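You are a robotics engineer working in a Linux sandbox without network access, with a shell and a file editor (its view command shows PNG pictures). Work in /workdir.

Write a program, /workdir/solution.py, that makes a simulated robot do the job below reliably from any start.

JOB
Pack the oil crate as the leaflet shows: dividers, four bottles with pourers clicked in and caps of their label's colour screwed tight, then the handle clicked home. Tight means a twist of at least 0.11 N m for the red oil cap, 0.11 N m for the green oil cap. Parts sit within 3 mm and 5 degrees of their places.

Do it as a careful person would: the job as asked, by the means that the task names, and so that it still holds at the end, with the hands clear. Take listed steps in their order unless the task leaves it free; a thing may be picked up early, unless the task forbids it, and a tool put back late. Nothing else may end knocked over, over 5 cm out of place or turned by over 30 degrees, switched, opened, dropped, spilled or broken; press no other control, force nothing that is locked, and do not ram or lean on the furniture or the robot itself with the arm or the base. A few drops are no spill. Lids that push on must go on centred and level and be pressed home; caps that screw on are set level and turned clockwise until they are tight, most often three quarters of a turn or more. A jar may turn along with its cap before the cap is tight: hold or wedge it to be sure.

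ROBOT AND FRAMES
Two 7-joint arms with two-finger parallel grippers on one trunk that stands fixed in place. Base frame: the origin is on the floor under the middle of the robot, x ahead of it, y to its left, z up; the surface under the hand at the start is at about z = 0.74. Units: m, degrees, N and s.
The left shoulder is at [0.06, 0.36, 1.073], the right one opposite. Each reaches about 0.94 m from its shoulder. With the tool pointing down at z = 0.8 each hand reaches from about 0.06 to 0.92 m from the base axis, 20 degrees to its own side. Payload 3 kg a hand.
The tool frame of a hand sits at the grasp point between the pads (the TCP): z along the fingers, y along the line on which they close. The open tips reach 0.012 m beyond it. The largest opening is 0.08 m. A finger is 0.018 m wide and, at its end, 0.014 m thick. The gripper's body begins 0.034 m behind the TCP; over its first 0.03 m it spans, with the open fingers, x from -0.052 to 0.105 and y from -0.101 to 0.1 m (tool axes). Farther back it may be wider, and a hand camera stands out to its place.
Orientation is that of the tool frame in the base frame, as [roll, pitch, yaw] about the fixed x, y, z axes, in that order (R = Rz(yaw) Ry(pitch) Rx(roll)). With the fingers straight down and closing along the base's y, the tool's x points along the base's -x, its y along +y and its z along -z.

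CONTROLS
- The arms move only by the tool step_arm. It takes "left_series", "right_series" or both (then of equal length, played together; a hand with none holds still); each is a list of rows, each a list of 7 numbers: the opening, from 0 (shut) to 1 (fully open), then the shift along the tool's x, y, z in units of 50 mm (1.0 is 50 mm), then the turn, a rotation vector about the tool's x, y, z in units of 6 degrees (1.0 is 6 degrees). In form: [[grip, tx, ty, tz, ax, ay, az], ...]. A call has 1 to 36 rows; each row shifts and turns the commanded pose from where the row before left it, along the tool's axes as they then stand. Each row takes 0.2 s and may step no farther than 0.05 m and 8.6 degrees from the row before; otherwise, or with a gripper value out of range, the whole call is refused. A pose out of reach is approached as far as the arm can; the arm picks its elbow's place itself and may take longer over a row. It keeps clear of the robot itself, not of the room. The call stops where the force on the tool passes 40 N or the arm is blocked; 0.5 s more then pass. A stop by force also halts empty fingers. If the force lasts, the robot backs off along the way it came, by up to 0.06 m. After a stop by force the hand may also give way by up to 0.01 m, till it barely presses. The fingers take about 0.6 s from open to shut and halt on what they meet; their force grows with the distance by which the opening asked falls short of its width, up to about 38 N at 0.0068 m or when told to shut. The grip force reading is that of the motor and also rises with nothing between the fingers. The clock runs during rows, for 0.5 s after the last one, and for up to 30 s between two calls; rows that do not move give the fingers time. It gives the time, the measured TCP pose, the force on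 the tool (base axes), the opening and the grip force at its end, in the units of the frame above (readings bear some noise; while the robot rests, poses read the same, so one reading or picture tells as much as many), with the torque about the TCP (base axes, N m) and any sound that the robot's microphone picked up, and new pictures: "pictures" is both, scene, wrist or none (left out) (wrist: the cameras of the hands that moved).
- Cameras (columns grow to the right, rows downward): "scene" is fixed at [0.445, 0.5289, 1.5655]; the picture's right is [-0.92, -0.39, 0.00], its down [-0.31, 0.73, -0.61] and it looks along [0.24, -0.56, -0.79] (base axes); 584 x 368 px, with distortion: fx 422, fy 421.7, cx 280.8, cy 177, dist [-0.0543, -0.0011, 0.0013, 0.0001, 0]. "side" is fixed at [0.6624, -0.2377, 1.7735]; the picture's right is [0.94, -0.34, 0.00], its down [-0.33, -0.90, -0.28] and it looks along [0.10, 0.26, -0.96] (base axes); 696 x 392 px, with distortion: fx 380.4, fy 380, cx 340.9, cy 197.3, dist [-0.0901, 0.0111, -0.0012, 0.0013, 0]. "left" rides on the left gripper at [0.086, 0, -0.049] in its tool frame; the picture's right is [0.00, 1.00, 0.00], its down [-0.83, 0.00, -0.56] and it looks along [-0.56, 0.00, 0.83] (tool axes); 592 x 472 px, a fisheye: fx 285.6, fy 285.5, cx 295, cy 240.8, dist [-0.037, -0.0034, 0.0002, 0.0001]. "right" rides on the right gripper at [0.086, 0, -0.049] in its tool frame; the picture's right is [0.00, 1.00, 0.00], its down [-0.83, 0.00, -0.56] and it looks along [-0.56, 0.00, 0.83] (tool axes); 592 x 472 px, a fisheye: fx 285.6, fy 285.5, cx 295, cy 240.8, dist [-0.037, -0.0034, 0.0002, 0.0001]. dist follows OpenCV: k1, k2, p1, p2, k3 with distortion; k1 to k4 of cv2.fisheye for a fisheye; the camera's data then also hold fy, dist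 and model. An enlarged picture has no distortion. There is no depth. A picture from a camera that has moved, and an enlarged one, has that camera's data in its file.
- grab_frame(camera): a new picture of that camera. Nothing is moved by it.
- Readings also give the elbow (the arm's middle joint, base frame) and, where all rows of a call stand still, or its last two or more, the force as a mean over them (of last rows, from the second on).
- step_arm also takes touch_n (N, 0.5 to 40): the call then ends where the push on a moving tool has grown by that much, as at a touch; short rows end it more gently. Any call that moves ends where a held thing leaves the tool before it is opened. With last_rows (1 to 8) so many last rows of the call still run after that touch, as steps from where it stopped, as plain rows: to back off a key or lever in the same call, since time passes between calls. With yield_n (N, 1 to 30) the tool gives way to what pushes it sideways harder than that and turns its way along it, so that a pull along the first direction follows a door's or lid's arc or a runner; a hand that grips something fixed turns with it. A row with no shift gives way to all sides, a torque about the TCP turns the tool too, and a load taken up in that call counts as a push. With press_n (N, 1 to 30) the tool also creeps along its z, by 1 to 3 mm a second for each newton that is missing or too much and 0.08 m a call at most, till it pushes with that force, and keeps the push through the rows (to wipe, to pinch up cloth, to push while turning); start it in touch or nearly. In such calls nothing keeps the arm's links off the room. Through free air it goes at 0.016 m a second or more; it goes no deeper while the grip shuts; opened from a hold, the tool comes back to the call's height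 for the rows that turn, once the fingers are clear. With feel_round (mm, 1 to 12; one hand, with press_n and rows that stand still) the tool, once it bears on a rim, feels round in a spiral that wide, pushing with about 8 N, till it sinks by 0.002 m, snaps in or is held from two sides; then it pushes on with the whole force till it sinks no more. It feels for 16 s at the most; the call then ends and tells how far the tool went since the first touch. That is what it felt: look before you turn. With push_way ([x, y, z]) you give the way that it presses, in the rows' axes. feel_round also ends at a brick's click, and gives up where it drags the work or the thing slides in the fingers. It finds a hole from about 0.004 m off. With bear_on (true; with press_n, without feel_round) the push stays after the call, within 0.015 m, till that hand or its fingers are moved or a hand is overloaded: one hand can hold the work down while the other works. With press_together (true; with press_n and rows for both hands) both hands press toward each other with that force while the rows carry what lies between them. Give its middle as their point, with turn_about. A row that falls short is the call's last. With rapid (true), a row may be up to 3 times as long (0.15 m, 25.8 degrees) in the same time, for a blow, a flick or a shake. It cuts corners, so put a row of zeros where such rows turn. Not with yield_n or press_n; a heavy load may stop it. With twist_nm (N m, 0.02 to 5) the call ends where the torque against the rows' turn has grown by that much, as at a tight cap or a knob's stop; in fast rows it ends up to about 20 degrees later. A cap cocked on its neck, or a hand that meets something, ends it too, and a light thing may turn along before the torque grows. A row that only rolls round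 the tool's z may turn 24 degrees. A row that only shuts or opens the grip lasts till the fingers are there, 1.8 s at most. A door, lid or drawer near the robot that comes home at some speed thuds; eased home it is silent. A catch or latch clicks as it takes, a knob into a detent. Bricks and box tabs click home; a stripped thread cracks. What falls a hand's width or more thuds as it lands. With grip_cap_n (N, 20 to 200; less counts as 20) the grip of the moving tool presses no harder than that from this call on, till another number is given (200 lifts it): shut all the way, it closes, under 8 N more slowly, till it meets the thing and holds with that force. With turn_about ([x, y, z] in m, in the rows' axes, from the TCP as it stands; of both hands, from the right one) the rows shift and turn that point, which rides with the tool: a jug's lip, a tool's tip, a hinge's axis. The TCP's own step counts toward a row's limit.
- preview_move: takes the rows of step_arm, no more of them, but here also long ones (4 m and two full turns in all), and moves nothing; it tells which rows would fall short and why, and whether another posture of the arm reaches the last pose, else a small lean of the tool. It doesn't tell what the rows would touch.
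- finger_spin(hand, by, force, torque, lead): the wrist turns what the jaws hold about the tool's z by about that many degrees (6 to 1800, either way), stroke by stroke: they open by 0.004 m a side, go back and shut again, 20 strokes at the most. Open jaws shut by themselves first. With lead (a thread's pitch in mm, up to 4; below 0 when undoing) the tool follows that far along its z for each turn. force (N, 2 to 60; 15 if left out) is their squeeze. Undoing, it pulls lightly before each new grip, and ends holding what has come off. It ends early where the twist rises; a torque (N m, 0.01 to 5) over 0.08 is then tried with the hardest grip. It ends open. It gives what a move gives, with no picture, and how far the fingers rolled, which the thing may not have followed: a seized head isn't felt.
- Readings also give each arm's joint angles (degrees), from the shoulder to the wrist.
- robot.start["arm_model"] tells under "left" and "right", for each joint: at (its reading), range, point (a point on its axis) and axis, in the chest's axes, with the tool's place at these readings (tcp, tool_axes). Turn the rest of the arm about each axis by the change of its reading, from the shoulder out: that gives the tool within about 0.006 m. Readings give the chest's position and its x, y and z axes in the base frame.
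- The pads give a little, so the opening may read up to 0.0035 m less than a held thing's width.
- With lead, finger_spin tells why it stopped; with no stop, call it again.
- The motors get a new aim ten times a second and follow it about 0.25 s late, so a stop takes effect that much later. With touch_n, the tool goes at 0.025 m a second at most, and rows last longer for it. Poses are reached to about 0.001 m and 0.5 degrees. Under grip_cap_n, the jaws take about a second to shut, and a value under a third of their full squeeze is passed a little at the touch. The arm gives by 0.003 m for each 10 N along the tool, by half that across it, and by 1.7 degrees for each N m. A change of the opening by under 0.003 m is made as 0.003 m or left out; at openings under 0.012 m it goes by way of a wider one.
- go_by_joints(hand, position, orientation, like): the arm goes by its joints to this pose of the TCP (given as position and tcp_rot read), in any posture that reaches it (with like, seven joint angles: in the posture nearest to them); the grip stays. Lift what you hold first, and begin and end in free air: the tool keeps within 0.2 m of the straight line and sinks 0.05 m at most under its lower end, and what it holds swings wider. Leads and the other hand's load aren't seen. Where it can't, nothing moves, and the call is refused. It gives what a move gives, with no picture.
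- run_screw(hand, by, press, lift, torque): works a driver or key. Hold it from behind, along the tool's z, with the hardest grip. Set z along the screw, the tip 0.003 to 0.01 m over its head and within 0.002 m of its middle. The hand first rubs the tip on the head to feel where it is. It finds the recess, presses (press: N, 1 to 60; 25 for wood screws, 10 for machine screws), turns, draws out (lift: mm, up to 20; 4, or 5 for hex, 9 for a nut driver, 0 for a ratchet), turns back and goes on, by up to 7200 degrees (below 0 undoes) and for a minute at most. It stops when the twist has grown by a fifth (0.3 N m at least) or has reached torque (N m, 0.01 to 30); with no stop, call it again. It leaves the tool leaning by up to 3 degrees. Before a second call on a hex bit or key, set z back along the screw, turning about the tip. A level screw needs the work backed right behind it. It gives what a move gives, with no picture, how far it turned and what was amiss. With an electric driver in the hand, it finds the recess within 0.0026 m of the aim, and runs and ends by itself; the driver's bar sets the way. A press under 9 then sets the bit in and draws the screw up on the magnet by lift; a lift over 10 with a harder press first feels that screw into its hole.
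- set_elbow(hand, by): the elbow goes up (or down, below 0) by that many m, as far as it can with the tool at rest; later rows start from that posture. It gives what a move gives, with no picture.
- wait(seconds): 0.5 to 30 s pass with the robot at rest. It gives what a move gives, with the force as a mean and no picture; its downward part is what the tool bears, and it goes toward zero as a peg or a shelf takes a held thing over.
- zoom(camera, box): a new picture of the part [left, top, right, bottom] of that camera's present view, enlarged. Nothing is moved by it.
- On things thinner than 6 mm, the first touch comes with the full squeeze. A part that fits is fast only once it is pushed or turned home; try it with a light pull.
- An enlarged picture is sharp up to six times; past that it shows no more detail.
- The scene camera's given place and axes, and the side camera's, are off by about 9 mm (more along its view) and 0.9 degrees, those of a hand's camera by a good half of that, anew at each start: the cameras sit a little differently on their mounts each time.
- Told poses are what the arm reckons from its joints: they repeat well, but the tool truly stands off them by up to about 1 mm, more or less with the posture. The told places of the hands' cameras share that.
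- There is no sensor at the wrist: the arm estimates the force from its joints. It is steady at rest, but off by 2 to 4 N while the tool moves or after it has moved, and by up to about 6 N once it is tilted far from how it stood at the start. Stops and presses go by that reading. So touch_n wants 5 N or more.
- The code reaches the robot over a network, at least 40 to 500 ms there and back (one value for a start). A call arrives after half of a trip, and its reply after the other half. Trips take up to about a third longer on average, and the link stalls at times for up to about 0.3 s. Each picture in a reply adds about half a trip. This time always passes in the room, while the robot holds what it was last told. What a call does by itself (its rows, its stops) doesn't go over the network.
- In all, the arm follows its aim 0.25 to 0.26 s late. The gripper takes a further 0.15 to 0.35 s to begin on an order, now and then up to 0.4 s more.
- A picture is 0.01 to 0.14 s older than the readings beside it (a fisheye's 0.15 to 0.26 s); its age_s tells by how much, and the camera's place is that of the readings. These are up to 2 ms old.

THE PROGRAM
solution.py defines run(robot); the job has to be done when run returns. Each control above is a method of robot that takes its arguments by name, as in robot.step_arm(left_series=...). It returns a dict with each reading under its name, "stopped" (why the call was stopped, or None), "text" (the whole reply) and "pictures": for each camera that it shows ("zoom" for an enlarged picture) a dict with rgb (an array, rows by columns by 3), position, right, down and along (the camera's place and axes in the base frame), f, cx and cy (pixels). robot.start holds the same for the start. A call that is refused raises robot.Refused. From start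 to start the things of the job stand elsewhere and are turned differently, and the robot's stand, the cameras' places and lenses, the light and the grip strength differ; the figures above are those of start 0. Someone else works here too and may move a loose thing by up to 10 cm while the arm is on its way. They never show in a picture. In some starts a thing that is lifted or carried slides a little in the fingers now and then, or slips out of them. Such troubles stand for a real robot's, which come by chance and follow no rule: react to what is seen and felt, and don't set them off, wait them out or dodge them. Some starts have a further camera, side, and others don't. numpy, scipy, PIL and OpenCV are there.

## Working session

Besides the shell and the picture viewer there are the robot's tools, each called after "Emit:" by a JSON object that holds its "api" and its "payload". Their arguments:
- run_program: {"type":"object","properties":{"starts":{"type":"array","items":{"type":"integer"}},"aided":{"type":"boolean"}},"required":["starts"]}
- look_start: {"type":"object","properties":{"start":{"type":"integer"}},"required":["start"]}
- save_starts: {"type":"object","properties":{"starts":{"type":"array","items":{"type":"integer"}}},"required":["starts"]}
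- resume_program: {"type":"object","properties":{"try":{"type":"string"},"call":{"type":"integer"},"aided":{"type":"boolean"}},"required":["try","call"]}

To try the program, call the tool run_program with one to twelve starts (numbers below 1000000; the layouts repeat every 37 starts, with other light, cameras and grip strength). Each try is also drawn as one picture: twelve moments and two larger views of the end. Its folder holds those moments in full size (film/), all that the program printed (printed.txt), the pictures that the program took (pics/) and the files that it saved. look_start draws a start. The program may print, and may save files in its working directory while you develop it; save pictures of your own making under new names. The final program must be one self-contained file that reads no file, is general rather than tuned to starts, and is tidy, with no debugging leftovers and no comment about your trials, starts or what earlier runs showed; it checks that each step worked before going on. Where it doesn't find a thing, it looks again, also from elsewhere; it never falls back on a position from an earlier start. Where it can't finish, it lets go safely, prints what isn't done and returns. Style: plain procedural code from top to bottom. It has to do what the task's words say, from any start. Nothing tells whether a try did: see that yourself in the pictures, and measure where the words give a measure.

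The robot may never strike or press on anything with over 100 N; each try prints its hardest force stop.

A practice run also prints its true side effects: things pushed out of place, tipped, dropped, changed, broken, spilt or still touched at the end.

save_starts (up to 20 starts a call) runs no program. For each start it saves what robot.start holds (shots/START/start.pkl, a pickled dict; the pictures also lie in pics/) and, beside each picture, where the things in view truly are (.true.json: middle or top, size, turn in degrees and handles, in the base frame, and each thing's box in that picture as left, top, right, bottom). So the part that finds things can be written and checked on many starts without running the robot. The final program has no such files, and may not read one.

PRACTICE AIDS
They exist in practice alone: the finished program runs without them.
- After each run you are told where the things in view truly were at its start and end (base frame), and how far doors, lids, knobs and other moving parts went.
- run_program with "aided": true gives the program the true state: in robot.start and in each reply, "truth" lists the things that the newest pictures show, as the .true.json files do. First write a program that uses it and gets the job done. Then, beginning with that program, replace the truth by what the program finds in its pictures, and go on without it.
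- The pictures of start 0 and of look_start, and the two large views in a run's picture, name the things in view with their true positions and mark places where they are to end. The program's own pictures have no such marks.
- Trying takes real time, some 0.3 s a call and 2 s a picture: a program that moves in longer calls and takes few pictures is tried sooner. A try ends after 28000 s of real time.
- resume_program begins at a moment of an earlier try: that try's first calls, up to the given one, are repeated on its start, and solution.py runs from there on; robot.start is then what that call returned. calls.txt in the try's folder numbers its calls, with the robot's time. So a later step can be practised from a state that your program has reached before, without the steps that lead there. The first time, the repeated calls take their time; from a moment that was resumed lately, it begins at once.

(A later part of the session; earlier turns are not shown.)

```bash
cd /workdir && cat src/a_geom.py src/b_view.py
```

```text
"""Packs the oil crate: dividers, bottles, pourers, caps, then the handle.

The hand cameras are calibrated on the fingers and the crate. Parts are found by
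colour in several views and measured by fitting their edges, before each grip and
again in the hand. Each step is checked by depth, force and sight. Units: m, degrees.
"""
from contextlib import suppress
from dataclasses import dataclass
from itertools import product
from types import SimpleNamespace

import cv2
import numpy as np
from scipy.spatial import cKDTree
from scipy.spatial.transform import Rotation

HANDS = ("left", "right")
SHOULDER = {"left": np.array([0.06, 0.36, 1.073]), "right": np.array([0.06, -0.36, 1.073])}
TABLE = 0.74
TRAY = TABLE + 0.005
UP = np.array([0.0, 0.0, 1.0])

# All that the program knows while it runs; run() fills it.
world = SimpleNamespace()


@dataclass(eq=False)
class Thing:
    kind: str
    pose: np.ndarray
    holder: str = None          # the hand that holds it
    grip: np.ndarray = None     # its pose in the axes of that hand's tool
    origin: np.ndarray = None   # its pose before it was last taken
    seat: object = None         # where it is packed


# ---------------------------------------------------------------- poses

def vec(*values):
    return np.array(values, float)


def heading(yaw):
    return vec(np.cos(np.radians(yaw)), np.sin(np.radians(yaw)), 0)


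def bearing(v):
    return np.degrees(np.arctan2(v[1], v[0]))


def wrap(angle, period=360):
    return (angle + period / 2) % period - period / 2


def frame(place=(0, 0, 0), turn=(0, 0, 0)):
    """A 4 x 4 pose from a place and a rotation vector in degrees."""
    pose = np.eye(4)
    pose[:3, :3] = Rotation.from_rotvec(np.radians(turn)).as_matrix()
    pose[:3, 3] = place
    return pose


def frames(places, turns):
    poses = np.tile(np.eye(4), (len(places), 1, 1))
    poses[:, :3, :3], poses[:, :3, 3] = turns.as_matrix(), places
    return poses


def upright(x, y, z, yaw=0.0):
    return frame((x, y, z), (0, 0, yaw))


def inverse(pose):
    return np.linalg.inv(pose)


def apply(pose, points):
    return np.asarray(points) @ pose[:3, :3].T + pose[:3, 3]


def shifted(pose, by):
    return frame(by) @ pose


def turn_of(pose):
    return np.degrees(Rotation.from_matrix(pose[:3, :3]).as_rotvec())


def turn_between(first, second):
    """The shortest turn from one direction to another, as a rotation vector."""
    axis = np.cross(first, second)
    return axis / (np.linalg.norm(axis) + 1e-12) * np.degrees(np.arccos(np.clip(first @ second, -1, 1)))


def tilt_of(pose):
    return np.degrees(np.arccos(np.clip(pose[2, 2], -1, 1)))


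def slant_of(pose):
    return min(tilt_of(pose), 180 - tilt_of(pose))


def yaw_of(pose):
    return bearing(pose[:3, 0])


def apart(a, b):
    """Level distance between the places of two poses."""
    return np.linalg.norm(a[:2, 3] - b[:2, 3])


def grid(*axes):
    return np.stack(np.meshgrid(*axes, indexing="ij"), -1).reshape(-1, len(axes))


def span(half, step):
    count = round(half / step)
    return np.arange(-count, count + 1) * step


# ---------------------------------------------------------------- shapes of the parts

def prism(outline, low, high, tint, pose=np.eye(4), smooth=False):
    """A convex solid: an outline in mm, counter-clockwise, drawn out along z."""
    outline, low, high = np.array(outline) / 1000, low / 1000, high / 1000
    count = len(outline)
    sides = np.roll(outline, -1, axis=0) - outline
    normals = np.c_[sides[:, 1], -sides[:, 0], np.zeros(count)]
    normals = np.vstack([normals / np.linalg.norm(normals, axis=1)[:, None], -UP, UP]) @ pose[:3, :3].T
    foot = apply(pose, np.c_[outline, np.full(count, low)])
    top = apply(pose, np.c_[outline, np.full(count, high)])
    edges = []
    for i in range(count):
        j = (i + 1) % count
        edges += [(foot[i], foot[j], normals[i], normals[-2], False),
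                  (top[i], top[j], normals[i], normals[-1], False),
                  (foot[j], top[j], normals[i], normals[j], smooth)]
    offsets = (normals * np.vstack([foot, foot[:1], top[:1]])).sum(1)
    return SimpleNamespace(normals=normals, offsets=offsets, edges=edges, tint=tint, corners=np.vstack([foot, top]))


def block(xs, ys, zs, tint=None, pose=np.eye(4)):
    (x0, x1), (y0, y1) = sorted(xs), sorted(ys)
    return prism([(x0, y0), (x1, y0), (x1, y1), (x0, y1)], *sorted(zs), tint, pose)


def drum(radius, low, high, tint, pose=np.eye(4)):
    return prism([radius * heading(a)[:2] for a in np.arange(0, 360, 15)], low, high, tint, pose, True)


def rounded(half, radius, low, high, tint):
    outline = [(half - radius) * 2 ** 0.5 * heading(45 + k)[:2] + radius * heading(k + a)[:2]
               for k in (0, 90, 180, 270) for a in (0, 30, 60, 90)]
    return prism(outline, low, high, tint, smooth=True)


def depth_in(solid, points):
    return (solid.offsets - points @ solid.normals.T).min(-1)


def shape(solids, step):
    """Samples the edges of some solids, and fills them with points; solids without a tint show no edge."""
    rows, tints = [], []
    for solid in solids:
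        for a, b, first, second, smooth in solid.edges if solid.tint else ():
            length = np.linalg.norm(b - a)
            count = max(1, round(length / step), min(4, int(length / 0.0012)) * (len(solid.edges) < 20))
            points = a + ((np.arange(count) + 0.5) / count)[:, None] * (b - a)
            for other in solids:
                if other is not solid and other.tint:
                    points = points[depth_in(other, points) < -1e-5]
            rows += [np.r_[point, (b - a) / length, first, second, smooth] for point in points]
            tints += [solid.tint] * len(points)
    rows = np.array(rows)
    corners = np.vstack([solid.corners for solid in solids])
    low, high = corners.min(0), corners.max(0)
    cloud = grid(*[np.linspace(a + 1e-4, b - 1e-4, int((b - a) / 0.009) + 2) for a, b in zip(low, high)])
    cloud = cloud[np.any([depth_in(solid, cloud) > 0 for solid in solids], axis=0)]
    return SimpleNamespace(solids=solids, points=rows[:, :3], tangents=rows[:, 3:6], faces=(rows[:, 6:9], rows[:, 9:12]),
                           smooth=rows[:, 12] > 0, tints=np.array(tints), main_tint=max(sorted(set(tints) - {"any"}), key=tints.count),
                           low=low, high=high, middle=(low + high) / 2, hull=block(*1000 * np.array([low, high]).T), cloud=np.vstack([cloud, corners]))


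def crate_shape():
    """The sockets lie on its x axis."""
    solids = [block((-52, 52), (-52, 52), (0, 8))]
    for k in range(4):
        side = upright(0, 0, 0, 90 * k)
        solids += [block((51.2, 60), (3.1, 60), (0, 66), "pine", side), block((51.2, 60), (-51.2, -3.1), (0, 66), "pine", side),
                   block((54.9, 60), (-3.1, 3.1), (0, 66), "pine", side)]
        if k % 2 == 0:
            solids += [block((67, 70.5), (-14.3, 14.3), (31, 60), "brass", side), block((60, 67), (10.3, 14.3), (31, 60), "brass", side),
                       block((60, 67), (-14.3, -10.3), (31, 60), "brass", side)]
    return shape(solids, 0.005)


def divider_shape():
    """The slot opens toward its z axis."""
    half = [(3, 0), (54, 0), (54, 56), (5, 56), (3, 54)]
    halves = [prism(half, -2.5, 2.5, "pine", upright(0, 0, 0, yaw) @ frame(turn=(90, 0, 0))) for yaw in (0, 180)]
    return shape(halves + [block((-3, 3), (-2.5, 2.5), (0, 28), "pine")], 0.005)


def bottle_shape(colour):
    """The white labels face along its y axis."""
    labels = [block((-17, 17), (side * 22, side * 23.3), (40.5, 70.5), "any") for side in (1, -1)]
    return shape([rounded(22.5, 8, 0, 98, None), drum(15, 98, 112, None), drum(12.4, 112, 128, "glass"),
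                  drum(8, 128.02, 128.04, "any"), rounded(23, 8, 28, 80, colour)] + labels, 0.004)


def cap_shape(colour):
    """Its glossy ends mirror the room; the mouth tells the lower one."""
    return shape([drum(12.25, -0.04, -0.02, "any"), drum(16, 0, 0.5, "any"), drum(16, 0.5, 29, colour),
                  drum(15.4, 29, 30, "any")], 0.004)


def handle_shape():
    bar = frame((0, 0, 0.15), (0, 90, 0))
    return shape([block((60.5, 66), (-9, 9), (0, 160), "walnut"), block((-66, -60.5), (-9, 9), (0, 160), "walnut"),
                  drum(6.5, -60.5, 60.5, "walnut", bar)], 0.005)


SHAPES = {
    "crate": crate_shape(),
    "divider": divider_shape(),
    "red bottle": bottle_shape("red"),
    "green bottle": bottle_shape("green"),
    "pourer": shape([drum(6.2, 0, 1.5, None), drum(7.7, 1.5, 9, "white"), drum(11.4, 9, 12, "white"),
                     drum(6.6, 12, 23, "white"), drum(3, 23.02, 23.04, "any")], 0.003),
    "red cap": cap_shape("red"),
    "green cap": cap_shape("green"),
    "handle": handle_shape(),
}


# ---------------------------------------------------------------- pictures

NOMINAL_MOUNT = frame((0.086, 0, -0.049), (0, -34.2, 0)) @ frame(turn=(0, 0, 90))

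# Straight edges of one finger in the tool's axes, from its pad's face, in mm.
FINGER_EDGES = np.array([
    [9.16, 9.4, 6.41, 9.29, 9.35, -2.83], [5.43, 8.07, -6.46, -4.68, 8.04, -6.53], [-8.2, 6.41, -6.3, -8.2, 1.87, -6.2],
    [8.55, 11.28, 9.56, 8.55, 2.15, 9.56], [9.19, 14.31, 6.6, 9.3, 14.3, -1.83], [9.84, 16.43, -8.41, 10.83, 22.9, -19.71],
    [11.02, 25.12, -25.31, 11.1, 25.09, -31.1], [-8.18, 9.37, -9.53, -9.32, 14.47, -17.98]]) / 1000
PALM_EDGE = np.array([[14.8, -60, -35.1, 14.8, 60, -35.1]]) / 1000


def make_view(hand, picture, place, width):
    """A picture as logarithmic brightness and two hues, with the pose of the tool that took it."""
    axes = np.column_stack([picture["right"], picture["down"], picture["along"]])
    tool = frame(place)
    tool[:3, :3] = Rotation.from_matrix(axes @ NOMINAL_MOUNT[:3, :3].T).as_matrix()
    mix = np.array([[0.33, 1, 0], [0.45, -1, 1], [0.22, 0, -1]], np.float32)
    image = cv2.GaussianBlur(np.log(picture["rgb"].astype(np.float32) + 20) @ mix, (0, 0), 0.8)
    return SimpleNamespace(hand=hand, image=image, tool=tool, width=width, maps={},
                           focal=vec(picture["f"], picture.get("fy", picture["f"])), middle=vec(picture["cx"], picture["cy"]),
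                           lens=picture["dist"] if picture.get("model") == "fisheye" else None)


def camera_of(view):
    return view.tool @ world.mount[view.hand]


def pixels(view, points):
    """Where points given in the camera's axes show in its picture."""
    if view.lens is None:
        scale = 1 / np.maximum(points[..., 2], 1e-4)
    else:
        radius = np.hypot(points[..., 0], points[..., 1]) + 1e-9
        angle = np.arctan2(radius, points[..., 2])
        scale = angle * np.polyval([*view.lens[3::-1], 1], angle * angle) / radius
    return view.middle + view.focal * points[..., :2] * scale[..., None]


def project(view, points):
    return pixels(view, apply(inverse(camera_of(view)), points))


def in_picture(view, spots):
    rows, columns = view.image.shape[:2]
    inside = (spots.min(-1) > 5) & (spots[..., 0] < columns - 6) & (spots[..., 1] < rows - 6)
    return inside if view.lens is None else inside & (np.linalg.norm(spots - view.middle, axis=-1) < 282)


def sample(image, spots):
    rows = spots.reshape(len(spots), -1, 2).astype(np.float32, copy=False)
    values = cv2.remap(image, rows, None, cv2.INTER_LINEAR, borderMode=cv2.BORDER_REPLICATE)
    return values.reshape(spots.shape[:-1] + image.shape[2:])


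def hidden(eye, points, solids):
    """Which points lie behind one of the solids, seen from the eye."""
    rays = points - eye
    reach = 1 - 0.0006 / np.linalg.norm(rays, axis=1)
    behind = np.zeros(len(points), bool)
    for solid in solids:
        room, speed = solid.offsets - 5e-5 - solid.normals @ eye, rays @ solid.normals.T
        steps = room / np.where(abs(speed) < 1e-12, 1e-12, speed)
        enter = np.where(speed <= -1e-12, steps, 0).max(1)
        behind |= enter < np.minimum(np.where(speed > -1e-12, steps, 1).min(1), reach)
    return behind


def hand_solids(width):
    half = 500 * width
    solids = [block((-34, 22), (-105, 105), (-130, -33))]
    for side in (1, -1):
        solids += [block((-10, 10), (side * half, side * (half + 16)), (-8, 11)),
                   block((-12, 12), (side * (half + 7), side * (half + 27)), (-34, -8))]
    return solids


def behind_hand(view, points):
    return hidden(world.mount[view.hand][:3, 3], apply(inverse(view.tool), points), hand_solids(view.width))
```

```bash
cd /workdir && cat src/c_fit.py
```

```text
def ramp(values, zero, one):
    return np.clip((values - zero) / (one - zero), 0, 1)


def tint_map(view, tint):
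    """How much each pixel looks like a material, judged against the wood of the table."""
    if tint not in view.maps:
        light, red, yellow = np.moveaxis(view.image - world.wood[view.hand], 2, 0)
        pale = ramp(red, -0.05, -0.1) * ramp(red, -0.3, -0.22) * ramp(yellow, -0.07, -0.13)
        if tint == "red":
            likeness = ramp(red, 0.2, 0.4) * ramp(yellow - 0.3 * red, -0.14, -0.24)
        elif tint == "green":
            likeness = ramp(red, -0.2, -0.36)
        elif tint == "white":
            likeness = pale * (0.6 + 0.4 * ramp(light, -0.5, -0.2))
        elif tint == "pine":
            likeness = ramp(red, 0.035, 0.075) * ramp(red, 0.38, 0.3) * ramp(yellow, -0.04, 0.02) * ramp(yellow, 0.34, 0.26)
        elif tint == "walnut":
            likeness = ramp(red + 0.4 * yellow, 0.03, 0.08) * ramp(red, 0.42, 0.32) * ramp(light, 0.0, -0.2) * ramp(yellow, 0.34, 0.26)
        elif tint == "brass":
            likeness = ramp(yellow - red, 0.05, 0.16) * ramp(red, -0.2, -0.12)
        elif tint == "glass":
            likeness = ramp(red, -0.02, -0.06) * ramp(red, -0.26, -0.18) * ramp(yellow, -0.1, -0.04) * ramp(light, -0.9, -0.6)
        elif tint == "table":
            likeness = ramp(abs(red), 0.1, 0.06) * ramp(abs(yellow - 0.01), 0.12, 0.07) * ramp(light, -0.6, -0.4)
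        elif tint == "tray":
            likeness = ramp(light, -0.2, -0.35) * ramp(yellow, -0.08, -0.14)
        elif tint == "bright":
            likeness = light + 2 * yellow
        else:
            likeness = np.ones_like(light)
        view.maps[tint] = likeness.astype(np.float32)
    return view.maps[tint]


# ---------------------------------------------------------------- fitting edges

def pose_in(thing, view):
    """Where a thing was when the picture was taken: a held one rides with its tool."""
    return view.tool @ thing.grip if thing.holder == view.hand else thing.pose


def in_sight(view, points, apart_from):
    """Which points are in the picture and behind neither the hand nor a known thing."""
    eye = camera_of(view)[:3, 3]
    seen = in_picture(view, project(view, points)) & ~behind_hand(view, points)
    for other in world.things:
        if other is not apart_from and seen.any():
            back = inverse(pose_in(other, view))
            own_eye, own_points = apply(back, eye), apply(back, points)
            near = seen & hidden(own_eye, own_points, [SHAPES[other.kind].hull])
            if near.any():
                seen[near] = ~hidden(own_eye, own_points[near], SHAPES[other.kind].solids)
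    return seen


def outline(view, thing, pose, limit=400):
    """Samples of the edges that the thing would show at this pose, in its own axes."""
    model = SHAPES[thing.kind]
    eye = apply(inverse(pose), camera_of(view)[:3, 3])
    first, second = [((eye - model.points) * face).sum(1) > 0 for face in model.faces]
    keep = np.flatnonzero(np.where(model.smooth, first != second, first | second))
    keep = keep[~hidden(eye, model.points[keep], model.solids)]
    keep = keep[in_sight(view, apply(pose, model.points[keep]), thing)]
    keep = keep[np.unique(np.linspace(0, len(keep) - 1, min(limit, len(keep))).astype(int))]
    return SimpleNamespace(view=view, points=model.points[keep], tangents=model.tangents[keep], tints=model.tints[keep],
                           inward=-(model.faces[0] + model.faces[1])[keep], crease=(first & second)[keep])


def trace(edges, pose):
    """Pixel places of edge samples at a pose in the camera's axes, and their normals toward the inside."""
    spots = pixels(edges.view, apply(pose, edges.points))
    along = pixels(edges.view, apply(pose, edges.points + 1e-4 * edges.tangents)) - spots
    inward = pixels(edges.view, apply(pose, edges.points + 1e-4 * edges.inward)) - spots
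    normals = along[:, ::-1] * [1, -1] / (np.linalg.norm(along, axis=1)[:, None] + 1e-12)
    return spots, normals * np.where((normals * inward).sum(1) < 0, -1, 1)[:, None]


def tint_at(edges, spots):
    likeness = np.zeros(spots.shape[:-1], np.float32)
    for tint in set(edges.tints):
        likeness[edges.tints == tint] = sample(tint_map(edges.view, tint), spots[edges.tints == tint])
    return likeness


def contrast(edges, spots, normals, gap):
    """The step across each sample, and how well the colours on its two sides suit the thing."""
    image = edges.view.image
    spots, near, far = [values.astype(np.float32) for values in (spots, gap * normals, np.maximum(gap, 2.5) * normals)]
    step = np.sqrt((sample(image, spots + near) - sample(image, spots - near)) ** 2 @ np.ones(3, np.float32))
    inner, outer = tint_at(edges, spots + far), tint_at(edges, spots - far)
    either = edges.crease[:, None] | (edges.tints == "any")[:, None]
    return step, 0.15 + 0.85 * np.where(either, np.maximum(inner, outer), inner * (1 - 0.4 * outer))


def slopes(all_edges, poses, values, free):
    """How the samples' pixels move with each of the free values."""
    moved = []
    for nudged in [values] + [values + 1e-5 * np.eye(len(values))[k] for k in free]:
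        moved.append(np.vstack([pixels(edges.view, apply(pose, edges.points)) for edges, pose in zip(all_edges, poses(nudged))]))
    rates = (np.stack(moved[1:], -1) - moved[0][..., None]) / 1e-5
    return np.split(rates, np.cumsum([len(edges.points) for edges in all_edges])[:-1])


def search(all_edges, poses, values, ranges):
    """Tries a grid of values within the ranges and returns those under which the edges show best."""
    free = np.flatnonzero(ranges)
    count = {1: 20, 2: 12, 3: 7, 4: 4}[len(free)]
    tries = grid(*[span(ranges[k], ranges[k] / count) for k in free])
    score = np.zeros(len(tries))
    for edges, pose, rates in zip(all_edges, poses(values), slopes(all_edges, poses, values, free)):
        spots, normals = trace(edges, pose)
        stride = np.linalg.norm(np.einsum("nik,ni->nk", rates, normals) * ranges[free] / count, axis=1)
        gap = np.clip(0.7 * stride, 1.3, 8)[:, None, None]
        step, suits = contrast(edges, spots[:, None] + tries @ rates.swapaxes(1, 2), normals[:, None], gap)
        score += ramp(stride, 0, 0.3 * stride.max() + 1e-9) @ (step / (step + 0.15) * suits)
    best = values.copy()
    best[free] += tries[np.argmax(score * (1 - 0.03 * ((tries / ranges[free]) ** 2).sum(1)))]
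    return best


def nearest_edge(edges, pose, window):
    """Offset in pixels to the likeliest edge across each sample, and a weight for it."""
    spots, normals = trace(edges, pose)
    offsets = span(2 * window + 1, 0.5)
    line = spots[:, None] + normals[:, None] * offsets[:, None]
    sideways = normals[:, None, ::-1] * [1, -1]
    step, suits = np.mean([contrast(edges, line + k * sideways, normals[:, None], 1.0) for k in (-1.2, 0, 1.2)], axis=0)
    peak = (step >= np.roll(step, -1, 1)) & (step > np.roll(step, 1, 1))
    peak[:, [0, -1]] = False
    best = np.clip((peak * suits * step / (step + 0.15) * np.exp(-0.5 * (offsets / window) ** 2)).argmax(1), 1, len(offsets) - 2)
    rows = np.arange(len(best))
    before, top, after = step[rows, best - 1], step[rows, best], step[rows, best + 1]
    offset = offsets[best] + peak[rows, best] * 0.25 * (before - after) / np.minimum(before - 2 * top + after, -1e-6)
    return offset, peak[rows, best] * suits[rows, best] * ramp(top, 0.025, 0.1), normals


def settle(all_edges, poses, values, spreads, windows):
    """Robust least squares on the edges; returns the values and the share of the samples that agree."""
    free = np.flatnonzero(spreads)
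    values, start = values.copy(), values[free]
    for window in windows:
        found = [nearest_edge(edges, pose, window) for edges, pose in zip(all_edges, poses(values))]
        offset, weight, normals = [np.concatenate(part) for part in zip(*found)]
        rates = np.einsum("nik,ni->nk", np.vstack(slopes(all_edges, poses, values, free)), normals)
        stiffness, change = 1 / spreads[free] ** 2, np.zeros(len(free))
        for scale in (1, 0.6, 0.4):
            weighted = rates.T * weight / (1 + ((offset - rates @ change) / (window * scale)) ** 2) ** 2
            change = np.linalg.solve(weighted @ rates + np.diag(stiffness), weighted @ offset + stiffness * (start - values[free]))
        values[free] += change
    return values, np.mean(weight * ramp(abs(offset - rates @ change), 2.0, 1.0))


def fit_pose(thing, views, ranges, spreads, pivot=None):
    """Fits a thing to its edges. Ranges and spreads are shifts and turns in the pivot's axes.

    Returns the pose (of a held thing: in the tool's axes), how well it fits, and how many samples told.
    """
    pose = thing.grip if thing.holder else thing.pose
    pivot = frame(apply(pose, SHAPES[thing.kind].middle)) if pivot is None else pivot
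    bases = [pose_in(thing, view) @ inverse(pose) for view in views]
    ranges, spreads = np.array(ranges, float), np.array(spreads, float)
    quality = count = 0
    for scale in (1, 0.25, 0):
        if scale and not ranges.any():
            continue
        seen = [(outline(view, thing, base @ pose, 400 if scale == 0 else 40 + 120 // len(views)), inverse(camera_of(view)) @ base)
                for view, base in zip(views, bases)]
        seen = [(edges, lens) for edges, lens in seen if len(edges.points) > 5]
        if not seen:
            return pose, 0, 0

        def moved(values):
            return pivot @ frame(values[:3], values[3:]) @ inverse(pivot) @ pose

        def poses(values):
            changed = moved(values)
            return [lens @ changed for _, lens in seen]

        all_edges = [edges for edges, _ in seen]
        if scale:
            values = search(all_edges, poses, np.zeros(6), ranges * scale)
        else:
            values, quality = settle(all_edges, poses, np.zeros(6), spreads, (3, 2, 1.5))
            count = sum(len(edges.points) for edges in all_edges)
        pose = moved(values)
    return pose, quality, count


def finger_edges(view, with_palm):
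    half = vec(0, view.width / 2, 0, 0, view.width / 2, 0)
    lines = [(FINGER_EDGES + half) * [1, side, 1, 1, side, 1] for side in (1, -1)] + [PALM_EDGE] * (2 * with_palm)
    starts, ends = np.vstack(lines)[:, :3], np.vstack(lines)[:, 3:]
    points = np.vstack([starts + part * (ends - starts) for part in np.linspace(0, 1, 6)])
    tangents = np.tile((ends - starts) / np.linalg.norm(ends - starts, axis=1)[:, None], (6, 1))
    seen = in_picture(view, pixels(view, apply(inverse(world.mount[view.hand]), points)))
    return SimpleNamespace(view=view, points=points[seen], tangents=tangents[seen], inward=tangents[seen],
                           tints=np.full(seen.sum(), "any"), crease=np.ones(seen.sum(), bool))


def remounted(hand, values):
    """The camera's mount after a shift, and a turn about the grasp point."""
    return frame(values[:3], values[3:6]) @ world.mount[hand]


def calibrate_on_fingers(hand, views):
    for ranges in (vec(0.018, 0.014, 0.024, 0, 0, 0), vec(0.004, 0.004, 0.004, 0, 0, 0), None):
        all_edges = [finger_edges(view, True) for view in views]

        def poses(values):
            return [inverse(remounted(hand, values))] * len(views)

        if ranges is None:
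            values, quality = settle(all_edges, poses, np.zeros(6), vec(0.01, 0.01, 0.01, 0.6, 0.6, 0.6), (3, 2, 1.5, 1.2, 1.2))
        else:
            values = search(all_edges, poses, np.zeros(6), ranges)
        world.mount[hand] = remounted(hand, values)
    return quality


def calibrate_on_crate(hand, views):
    """Trims the mount so that the fingers still fit and all views agree on one place of the crate."""
    crate = world.crate
    on_fingers = [finger_edges(view, False) for view in views]
    on_crate = [edges for edges in (outline(view, crate, crate.pose) for view in views) if len(edges.points) > 30]

    def poses(values):
        back = inverse(remounted(hand, values))
        pose = crate.pose @ frame(values[6:9], (0, 0, values[9]))
        return [back] * len(on_fingers) + [back @ inverse(edges.view.tool) @ pose for edges in on_crate]

    spreads = vec(0.001, 0.001, 0.001, 0.4, 0.4, 0.4, 0.002, 0.002, 0.001, 1)
    values, _ = settle(on_fingers + on_crate, poses, np.zeros(10), spreads, (2.5, 2, 1.5, 1.2, 1.2))
    world.mount[hand] = remounted(hand, values)
    return values


def measure_wood(hand, views):
    """The colour that this hand's camera gives the table."""
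    points = grid(np.arange(0.58, 0.9, 0.01), np.arange(-0.5, 0.45, 0.01), [TABLE])
    colours = np.vstack([sample(view.image, project(view, points))[in_sight(view, points, None)] for view in views])
    light, red, yellow = colours.T
    world.wood[hand] = np.median(colours[(light > np.percentile(light, 40)) & (yellow > 0.12) & (yellow < 0.5) & (abs(red - 0.15) < 0.17)], axis=0)
```

```bash
cd /workdir && cat src/d_find.py; awk 'length>130' src/*.py | wc -l; awk 'length>120' src/*.py | wc -l
```

```text
# ---------------------------------------------------------------- finding things

CELL = 0.002
AREA = ((0.38, 1.08), (-0.78, 0.62))

# For each kind, the usual ways for it to rest: its turn, the period of its yaw, and (height, tint) of telling cuts through it.
RESTS = {
    "crate": [((0, 0, 0), 180, [(0.057, "pine"), (0.05, "brass")])],
    "red bottle": [((0, 0, 0), 180, [(0.124, "glass"), (0.045, "red")])],
    "green bottle": [((0, 0, 0), 180, [(0.124, "glass"), (0.045, "green")])],
    "handle": [((0, 0, 0), 180, [(0.15, "walnut"), (0.11, "walnut"), (0.06, "walnut")])],
    "divider": [((0, 0, 0), 180, [(0.052, "pine"), (0.035, "pine")]), ((180, 0, 0), 180, [(0.052, "pine"), (0.035, "pine")])],
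    "red cap": [((0, 0, 0), 0, [(0.026, "red")]), ((0, 90, 0), 360, [(0.016, "red")])],
    "green cap": [((0, 0, 0), 0, [(0.026, "green")]), ((0, 90, 0), 360, [(0.016, "green")])],
    "pourer": [((0, 0, 0), 0, [(0.0105, "white")]), ((0, 112, 0), 360, [(0.0105, "white")]), ((0, 64, 0), 360, [(0.0105, "white")])],
}
COUNTS = {"crate": 1, "red bottle": 2, "green bottle": 2, "handle": 1, "divider": 2, "red cap": 2, "green cap": 2, "pourer": 4}

# The quality of a fit from which on a thing counts as still there, as newly found, and as needing no better fit.
FAIR_FIT = {"crate": 0.45, "bottle": 0.33, "handle": 0.35, "divider": 0.38, "cap": 0.38, "pourer": 0.4}
GOOD_FIT = {"crate": 0.45, "bottle": 0.35, "handle": 0.4, "divider": 0.5, "cap": 0.55, "pourer": 0.55}
CLEAR_FIT = {"crate": 0.72, "bottle": 0.45, "handle": 0.55, "divider": 0.65, "cap": 0.7, "pourer": 0.7}


def family(thing):
    return thing.kind.split()[-1]


def middle_of(thing):
    return apply(thing.pose, SHAPES[thing.kind].middle)


def cloud_of(thing):
    return apply(thing.pose, SHAPES[thing.kind].cloud)


def resting(kind, turn):
    """The pose of a kind that rests on z = 0 with this turn, its middle over the origin."""
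    pose = frame(turn=turn)
    middle = apply(pose, SHAPES[kind].middle)
    return shifted(pose, (-middle[0], -middle[1], -apply(pose, SHAPES[kind].cloud)[:, 2].min()))


def cells_of(area):
    xs, ys = [np.arange(low, high, CELL) for low, high in area]
    return grid(xs, ys, [0.0]).reshape(len(xs), len(ys), 3)


def layer(views, cells, tint, height):
    """The mean likeness to a tint over the views in a level cut through the room, and the weight of those views."""
    total, weights = np.zeros(cells.shape[:2], np.float32), np.zeros(cells.shape[:2], np.float32)
    coarse = cells[::4, ::4] + height * UP

    def spread_out(values):
        to_fine = np.array([[0.25, 0, 0], [0, 0.25, 0]])
        return cv2.warpAffine(values.astype(np.float32), to_fine, total.shape[::-1], flags=cv2.INTER_LINEAR | cv2.WARP_INVERSE_MAP,
                              borderMode=cv2.BORDER_REPLICATE)

    for view in views:
        rays = apply(inverse(view.tool), coarse) - world.mount[view.hand][:3, 3]
        spots = project(view, coarse)
        clear = in_picture(view, spots) & (rays[..., 2] > -0.85 * rays[..., 0])
        weight = spread_out(clear / (1 + (np.linalg.norm(rays, axis=-1) / 0.4) ** 4))
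        total += weight * cv2.remap(tint_map(view, tint), spread_out(spots), None, cv2.INTER_LINEAR)
        weights += weight
    return total / (weights + 0.1), weights


def stencil(kind, pose, height, tint):
    """A kernel that favours the tint in a cut through the thing, and disfavours it round about."""
    model = SHAPES[kind]
    reach = span(np.linalg.norm(model.high - model.low) / 2 + 0.016, CELL)
    points = apply(inverse(pose), grid(reach, reach, [height]))
    inside, solid = np.zeros(len(points), bool), np.zeros(len(points), bool)
    for part in model.solids:
        within = depth_in(part, points) > 0
        solid |= within
        inside |= within & (part.tint == tint)
    inside, solid = [mask.reshape(len(reach), -1).astype(np.uint8) for mask in (inside, solid)]
    if kind == "crate":
        solid = cv2.morphologyEx(solid, cv2.MORPH_CLOSE, np.ones((55, 55), np.uint8), borderValue=0)
    distance = cv2.distanceTransform(1 - solid, cv2.DIST_L2, 3) * CELL
    around = (distance > 0.005) & (distance < 0.014)
    return (inside / inside.sum() - 0.8 * around / around.sum()).astype(np.float32)


def guesses(kind, views, area, limit):
    """Likely poses of a kind, grouped by place, best first."""
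    cells = cells_of(area)
    maps = []
    for turn, period, cuts in RESTS[kind]:
        rest = resting(kind, turn)
        layers = [(layer(views, cells, tint, TABLE + 0.003 + height)[0], stencil(kind, rest, height, tint)) for height, tint in cuts]
        yaws = np.arange(0, period, 6 if kind in ("crate", "divider", "handle") else 20) if period else [0]
        best, best_yaw = np.full(cells.shape[:2], -1.0), np.zeros(cells.shape[:2])
        for yaw in yaws:
            score = 0
            for likeness, kernel in layers:
                spin = cv2.getRotationMatrix2D(((len(kernel) - 1) / 2,) * 2, float(yaw), 1)
                score = score + np.log(np.maximum(cv2.filter2D(likeness, -1, cv2.warpAffine(kernel, spin, kernel.shape)), 0) + 0.05)
            score = np.exp(score / len(layers)) - 0.05
            best_yaw[score > best] = yaw
            best = np.maximum(best, score)
        maps.append((rest, best, best_yaw))
    behind_trays = cells[..., 0] > max((tray[0, 3] + TRAY_HALF[0] + 0.01 for tray in world.trays), default=np.inf)
    for _ in range(limit):
        overall = np.max([best for _, best, _ in maps], axis=0)
        top = np.unravel_index((overall * np.where(behind_trays, 0.3, 1)).argmax(), overall.shape)
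        if overall[top] < 0.08:
            return
        near = np.linalg.norm(cells - cells[top], axis=2) < (0.03 if kind in ("crate", "handle", "divider") else 0.016)
        poses = []
        for rest, best, best_yaw in maps:
            peak = np.unravel_index((best * near).argmax(), near.shape)
            if best[peak] > 0.6 * overall[top]:
                poses.append(upright(*cells[peak][:2], level_at(cells[peak]), best_yaw[peak]) @ rest)
            best[near] = 0
        yield poses


def is_round(thing):
    return family(thing) in ("cap", "pourer")


def nearest_views(thing, views, count):
    points = cloud_of(thing)[::7]
    merit = [in_sight(view, points, thing).mean() * view.focal[0] / np.linalg.norm(camera_of(view)[:3, 3] - middle_of(thing))
             for view in views]
    return [views[k] for k in np.argsort(merit)[::-1][:count] if merit[k] > 0.3 * max(merit)]


def fit_resting(thing, views, shift, turn, rise=0.002):
    """Fits a thing that rests on a level surface; returns its pose and the quality of the fit."""
    slant = slant_of(thing.pose)
    turn = 0 if is_round(thing) and slant < 10 else turn
    sway = 6 if thing.kind == "divider" and slant < 20 and not thing.seat else 0
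    pivot = upright(*middle_of(thing) - (0.022 * UP if sway else 0), yaw_of(thing.pose))
    pose, quality, count = fit_pose(thing, views, (shift, shift, 0, sway * (len(views) < 3), 0, turn), (0.005, 0.005, rise, sway / 3, 0, turn), pivot)
    return pose, quality * min(1, count / 30)


def is_inside_another(thing):
    core = middle_of(thing) + 0.5 * (cloud_of(thing) - middle_of(thing))
    return any((depth_in(SHAPES[other.kind].hull, apply(inverse(other.pose), core)) > 0).mean() > 0.25 for other in world.things)


def turned_in_place(kind, pose, turn):
    """The pose after a turn about the thing's middle, in its own axes."""
    return pose @ frame(SHAPES[kind].middle, turn) @ frame(-SHAPES[kind].middle)


def look_alikes(kind, pose):
    """The poses that a guess can't tell from its own."""
    if "bottle" in kind:
        turns = [(0, 0, 45), (0, 0, 90), (0, 0, 135)]
    elif slant_of(pose) > 20:
        turns = [180 * pose[2, :3]]
    else:
        turns = [(180, 0, 0)] * (kind.split()[-1] in ("cap", "pourer"))
    return [pose] + [turned_in_place(kind, pose, turn) for turn in turns]


def judge(kind, poses, views):
    """Fits each guess at one place, and returns the best as a thing with the quality of its fit."""
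    best, best_quality = None, -1
    for pose in poses:
        thing = Thing(kind, pose)
        if is_inside_another(thing):
            continue
        turn = 8 if kind in ("crate", "divider", "handle") else 25
        thing.pose, quality = fit_resting(thing, nearest_views(thing, views, 4), 0.008, turn)
        quality += 0.04 * (tilt_of(pose) < 10 and is_round(thing))
        if quality > best_quality and not is_inside_another(thing):
            best, best_quality = thing, quality
    return best, best_quality


def resting_fits(views, kind, area, hints):
    """Things of a kind that rest in a usual way, or as hinted, each with the quality of its fit."""
    for pose in hints:
        yield judge(kind, [pose], views)
    for poses in guesses(kind, views, area, 2 * missing_count(kind) + 5):
        yield judge(kind, [alike for pose in poses for alike in look_alikes(kind, pose)], views)


def unexplained(view, tints):
    """A copy of the view in which the known things speak neither for these tints nor much against them."""
    maps = {tint: tint_map(view, tint).copy() for tint in tints}
    for thing in world.things:
        for solid in SHAPES[thing.kind].solids:
            spots = project(view, apply(pose_in(thing, view), solid.corners))
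            for likeness in maps.values():
                cv2.fillConvexPoly(likeness, cv2.convexHull(spots.astype(np.int32)), 0.25)
    return SimpleNamespace(**{**vars(view), "maps": maps})


def likely_places(views, model, area, limit):
    """Places above the table where a patch of the model's main tint stands out, best first."""
    cells, heights = cells_of(area), TABLE + np.arange(0.005, 0.13, 0.01)
    patch = (min(12, int(model.high[2] / 2 / CELL)),) * 2
    layers = [layer(views, cells, model.main_tint, height)[0] for height in heights]
    merit = np.array([cv2.blur(cut, patch) - 0.8 * cv2.blur(cut, (6 * patch[0],) * 2) for cut in layers])
    for _ in range(limit):
        level, *top = np.unravel_index(merit.argmax(), merit.shape)
        yield cells[tuple(top)] + heights[level] * UP
        merit[:, np.linalg.norm(cells - cells[tuple(top)], axis=2) < 0.06] = -1


def silhouette_scores(model, views, poses, gap):
    """For many poses at once: how well the tints show just inside the model's contours, and not just outside."""
    pick = np.flatnonzero(model.tints != "any")[::len(model.points) // (150 if model.smooth.any() else 60)]
    points, faces = model.points[pick], [face[pick] for face in model.faces]
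    outward = gap * sum(faces) / np.linalg.norm(sum(faces), axis=1)[:, None]
    sides = [np.c_[points + side * outward, np.ones(len(points))].astype(np.float32) for side in (-1, 1)]
    scores = []
    for view in views:
        seen = (inverse(camera_of(view)) @ poses)[:, :3].astype(np.float32)
        eyes = -np.einsum("nij,ni->nj", seen[:, :, :3], seen[:, :, 3])
        first, second = [eyes @ face.T > (points * face).sum(1) for face in faces]
        for tint, likeness in view.maps.items():
            rows, columns = np.nonzero((first != second) & (model.tints[pick] == tint))
            spots = [pixels(view, (side @ seen.swapaxes(1, 2))[rows, columns])[:, ::-1] for side in sides]
            inner, outer = [likeness[tuple(np.rint(spot).astype(int).clip(0, np.array(likeness.shape) - 1).T)] for spot in spots]
            scores.append(np.bincount(rows, inner * (1 - 0.8 * outer), len(poses)) / (np.bincount(rows, minlength=len(poses)) + 1))
    lowest = (poses[:, 2, :3] @ model.cloud[::5].T).min(1) + poses[:, 2, 3]
    return np.mean(scores, axis=0) * ramp(lowest - TABLE, -0.02, -0.003)


def breed_pose(model, views, place):
    """The best pose of a model at a place and its score, bred from random ones by ever smaller changes."""
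    dice, count, brood = np.random.default_rng(0), 6000, 20
    points = model.points[model.tints == model.main_tint]
    anchors = points.mean(0) + 0.8 * dice.random((count, 1)) ** 2 * (dice.choice(points, count) - points.mean(0))
    turns = Rotation.from_quat(dice.normal(size=(count, 4)))
    poses = frames(dice.normal(place, 0.008, (count, 3)) - turns.apply(anchors), turns)
    scores = silhouette_scores(model, views, poses, 0.007)
    for kept, spread in zip((200, 120, 80, 60, 40, 30, 20, 20), np.geomspace(1, 0.2, 8)):
        poses = np.repeat(poses[np.argsort(-scores)[:kept]], brood, axis=0)
        changes = spread * dice.normal(size=(len(poses), 6))
        changes[::brood] = 0
        poses = poses @ frames(model.middle + 0.006 * changes[:, :3], Rotation.from_rotvec(0.2 * changes[:, 3:])) @ frame(-model.middle)
        scores = silhouette_scores(model, views, poses, 0.002 + 0.005 * spread)
        best = scores.reshape(kept, brood).argmax(1) + brood * np.arange(kept)
        poses, scores = poses[best], scores[best]
    return poses[scores.argmax()], scores.max()


def fit_freely(thing, views):
    """Fits a thing that may lie or lean in any way; returns the quality of the fit, less a handicap for that freedom."""
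    spin = 0 if is_round(thing) else 1
    for ranges in ((0.005, 0.005, 0.005, 0, 0, 0), (0, 0, 0, 8, 8, 12 * spin), (0,) * 6):
        pivot = thing.pose @ frame(SHAPES[thing.kind].middle)
        thing.pose, quality, count = fit_pose(thing, views, ranges, (0.005, 0.005, 0.005, 5, 5, 5 * spin), pivot)
    return quality * min(1, count / 30) - 0.06


def is_supported(thing):
    """Tells whether a thing lies on the table or on a known thing, and not in the air."""
    points = cloud_of(thing)
    others = cKDTree(np.vstack([cloud_of(other) for other in world.things]))
    return points[:, 2].min() < TABLE + 0.022 or others.query(points)[0].min() < 0.008


def fallen_fits(views, kind, area):
    """Things of a kind that lie or lean in any way, each with the quality of its fit."""
    model = SHAPES[kind]
    masked = [unexplained(view, set(model.tints) - {"any"}) for view in views]
    bred = [breed_pose(model, nearest_views(Thing(kind, frame(place - model.middle)), masked, 5) or masked, place)
            for place in likely_places(masked, model, area, 8)]
    for pose, _ in sorted(bred, key=lambda both: -both[1])[:3]:
        for alike in look_alikes(kind, pose) if "bottle" in kind else (pose, turned_in_place(kind, pose, (180, 0, 0))):
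            thing = Thing(kind, alike)
            yield thing, fit_freely(thing, nearest_views(thing, views, 5)) * is_supported(thing)


def around(place, reach):
    return [(middle - reach, middle + reach) for middle in place[:2]]


def missing_count(kind):
    return COUNTS[kind] - sum(thing.kind == kind for thing in world.things)


def accept(fits, least):
    for thing, quality in sorted(fits, key=lambda fit: -fit[1]):
        if thing and quality > least[family(thing)] and missing_count(thing.kind) and not is_inside_another(thing):
            world.things.append(thing)


def find_missing(views, kind, area=AREA, hints=()):
    """Looks in the views for the things of a kind that aren't known; adds and returns those found.

    A big part that fits a usual rest only fairly may in truth have fallen, so the better fit decides.
    """
    known, fits = len(world.things), []
    for fit in resting_fits(views, kind, area, hints) if missing_count(kind) else ():
        fits.append(fit)
        accept([fit], CLEAR_FIT)
        if not missing_count(kind):
            break
    if kind.split()[-1] in ("cap", "pourer"):
        accept(fits, GOOD_FIT)
    if missing_count(kind) and kind != "crate":
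        fits += fallen_fits(views, kind, area)
    accept(fits, GOOD_FIT)
    return world.things[known:]
31
74
```

```bash
cd /workdir && awk 'length>120 {print FILENAME":"FNR": "length}' src/*.py | sed 's/src\///' | tr '\n' ' '; python -c "import black" 2>&1; python -c "import pyflakes" 2>&1; cat /tmp/fz_drop.txt; cat tools/ed.py
```

```text
a_geom.py:179: 121 a_geom.py:180: 135 a_geom.py:181: 151 a_geom.py:189: 128 a_geom.py:192: 137 b_view.py:10: 123 b_view.py:23: 126 c_fit.py:19: 124 c_fit.py:21: 135 c_fit.py:25: 126 c_fit.py:102: 129 c_fit.py:133: 129 c_fit.py:151: 131 c_fit.py:169: 131 c_fit.py:216: 128 c_fit.py:245: 147 d_find.py:8: 127 d_find.py:14: 126 d_find.py:17: 133 d_find.py:19: 127 d_find.py:58: 131 d_find.py:95: 133 d_find.py:102: 132 d_find.py:129: 125 d_find.py:140: 150 d_find.py:146: 129 d_find.py:225: 129 d_find.py:226: 131 d_find.py:243: 136 d_find.py:251: 121 e_table.py:53: 124 f_arm.py:97: 136 g_plan.py:28: 124 g_plan.py:37: 125 g_plan.py:87: 125 g_plan.py:105: 137 g_plan.py:115: 121 g_plan.py:140: 143 g_plan.py:166: 142 g_plan.py:168: 131 g_plan.py:197: 134 g_plan.py:206: 130 g_plan.py:207: 124 g_plan.py:208: 122 g_plan.py:219: 145 g_plan.py:299: 134 g_plan.py:340: 130 g_plan.py:346: 126 h_look.py:9: 127 h_look.py:77: 133 h_look.py:90: 125 h_look.py:101: 137 h_look.py:159: 138 h_look.py:169: 125 h_look.py:188: 126 h_look.py:189: 124 h_look.py:208: 124 h_look.py:213: 121 h_look.py:249: 141 i_job.py:9: 125 i_job.py:44: 121 i_job.py:106: 131 i_job.py:135: 126 i_job.py:140: 123 i_job.py:178: 124 i_job.py:187: 124 i_job.py:188: 138 i_job.py:211: 131 i_job.py:273: 129 i_job.py:321: 126 i_job.py:334: 127 i_job.py:370: 122 i_job.py:461: 136 i_job.py:516: 137 Traceback (most recent call last):
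  File "<string>", line 1, in <module>
    import black
ModuleNotFoundError: No module named 'black'
Traceback (most recent call last):
  File "<string>", line 1, in <module>
    import pyflakes
ModuleNotFoundError: No module named 'pyflakes'
import glob
def sub(p,a,b):
    """replace a by b in the one source file that holds it (p: a path, or any one letter for src/*)"""
    files=sorted(glob.glob('/workdir/src/*.py')) if len(p)==1 else [p]
    hits=[f for f in files for _ in range(open(f).read().count(a))]
    if len(hits)!=1: print('!!! FAILED',len(hits),repr(a[:90]));return
    s=open(hits[0]).read();open(hits[0],'w').write(s.replace(a,b))
```

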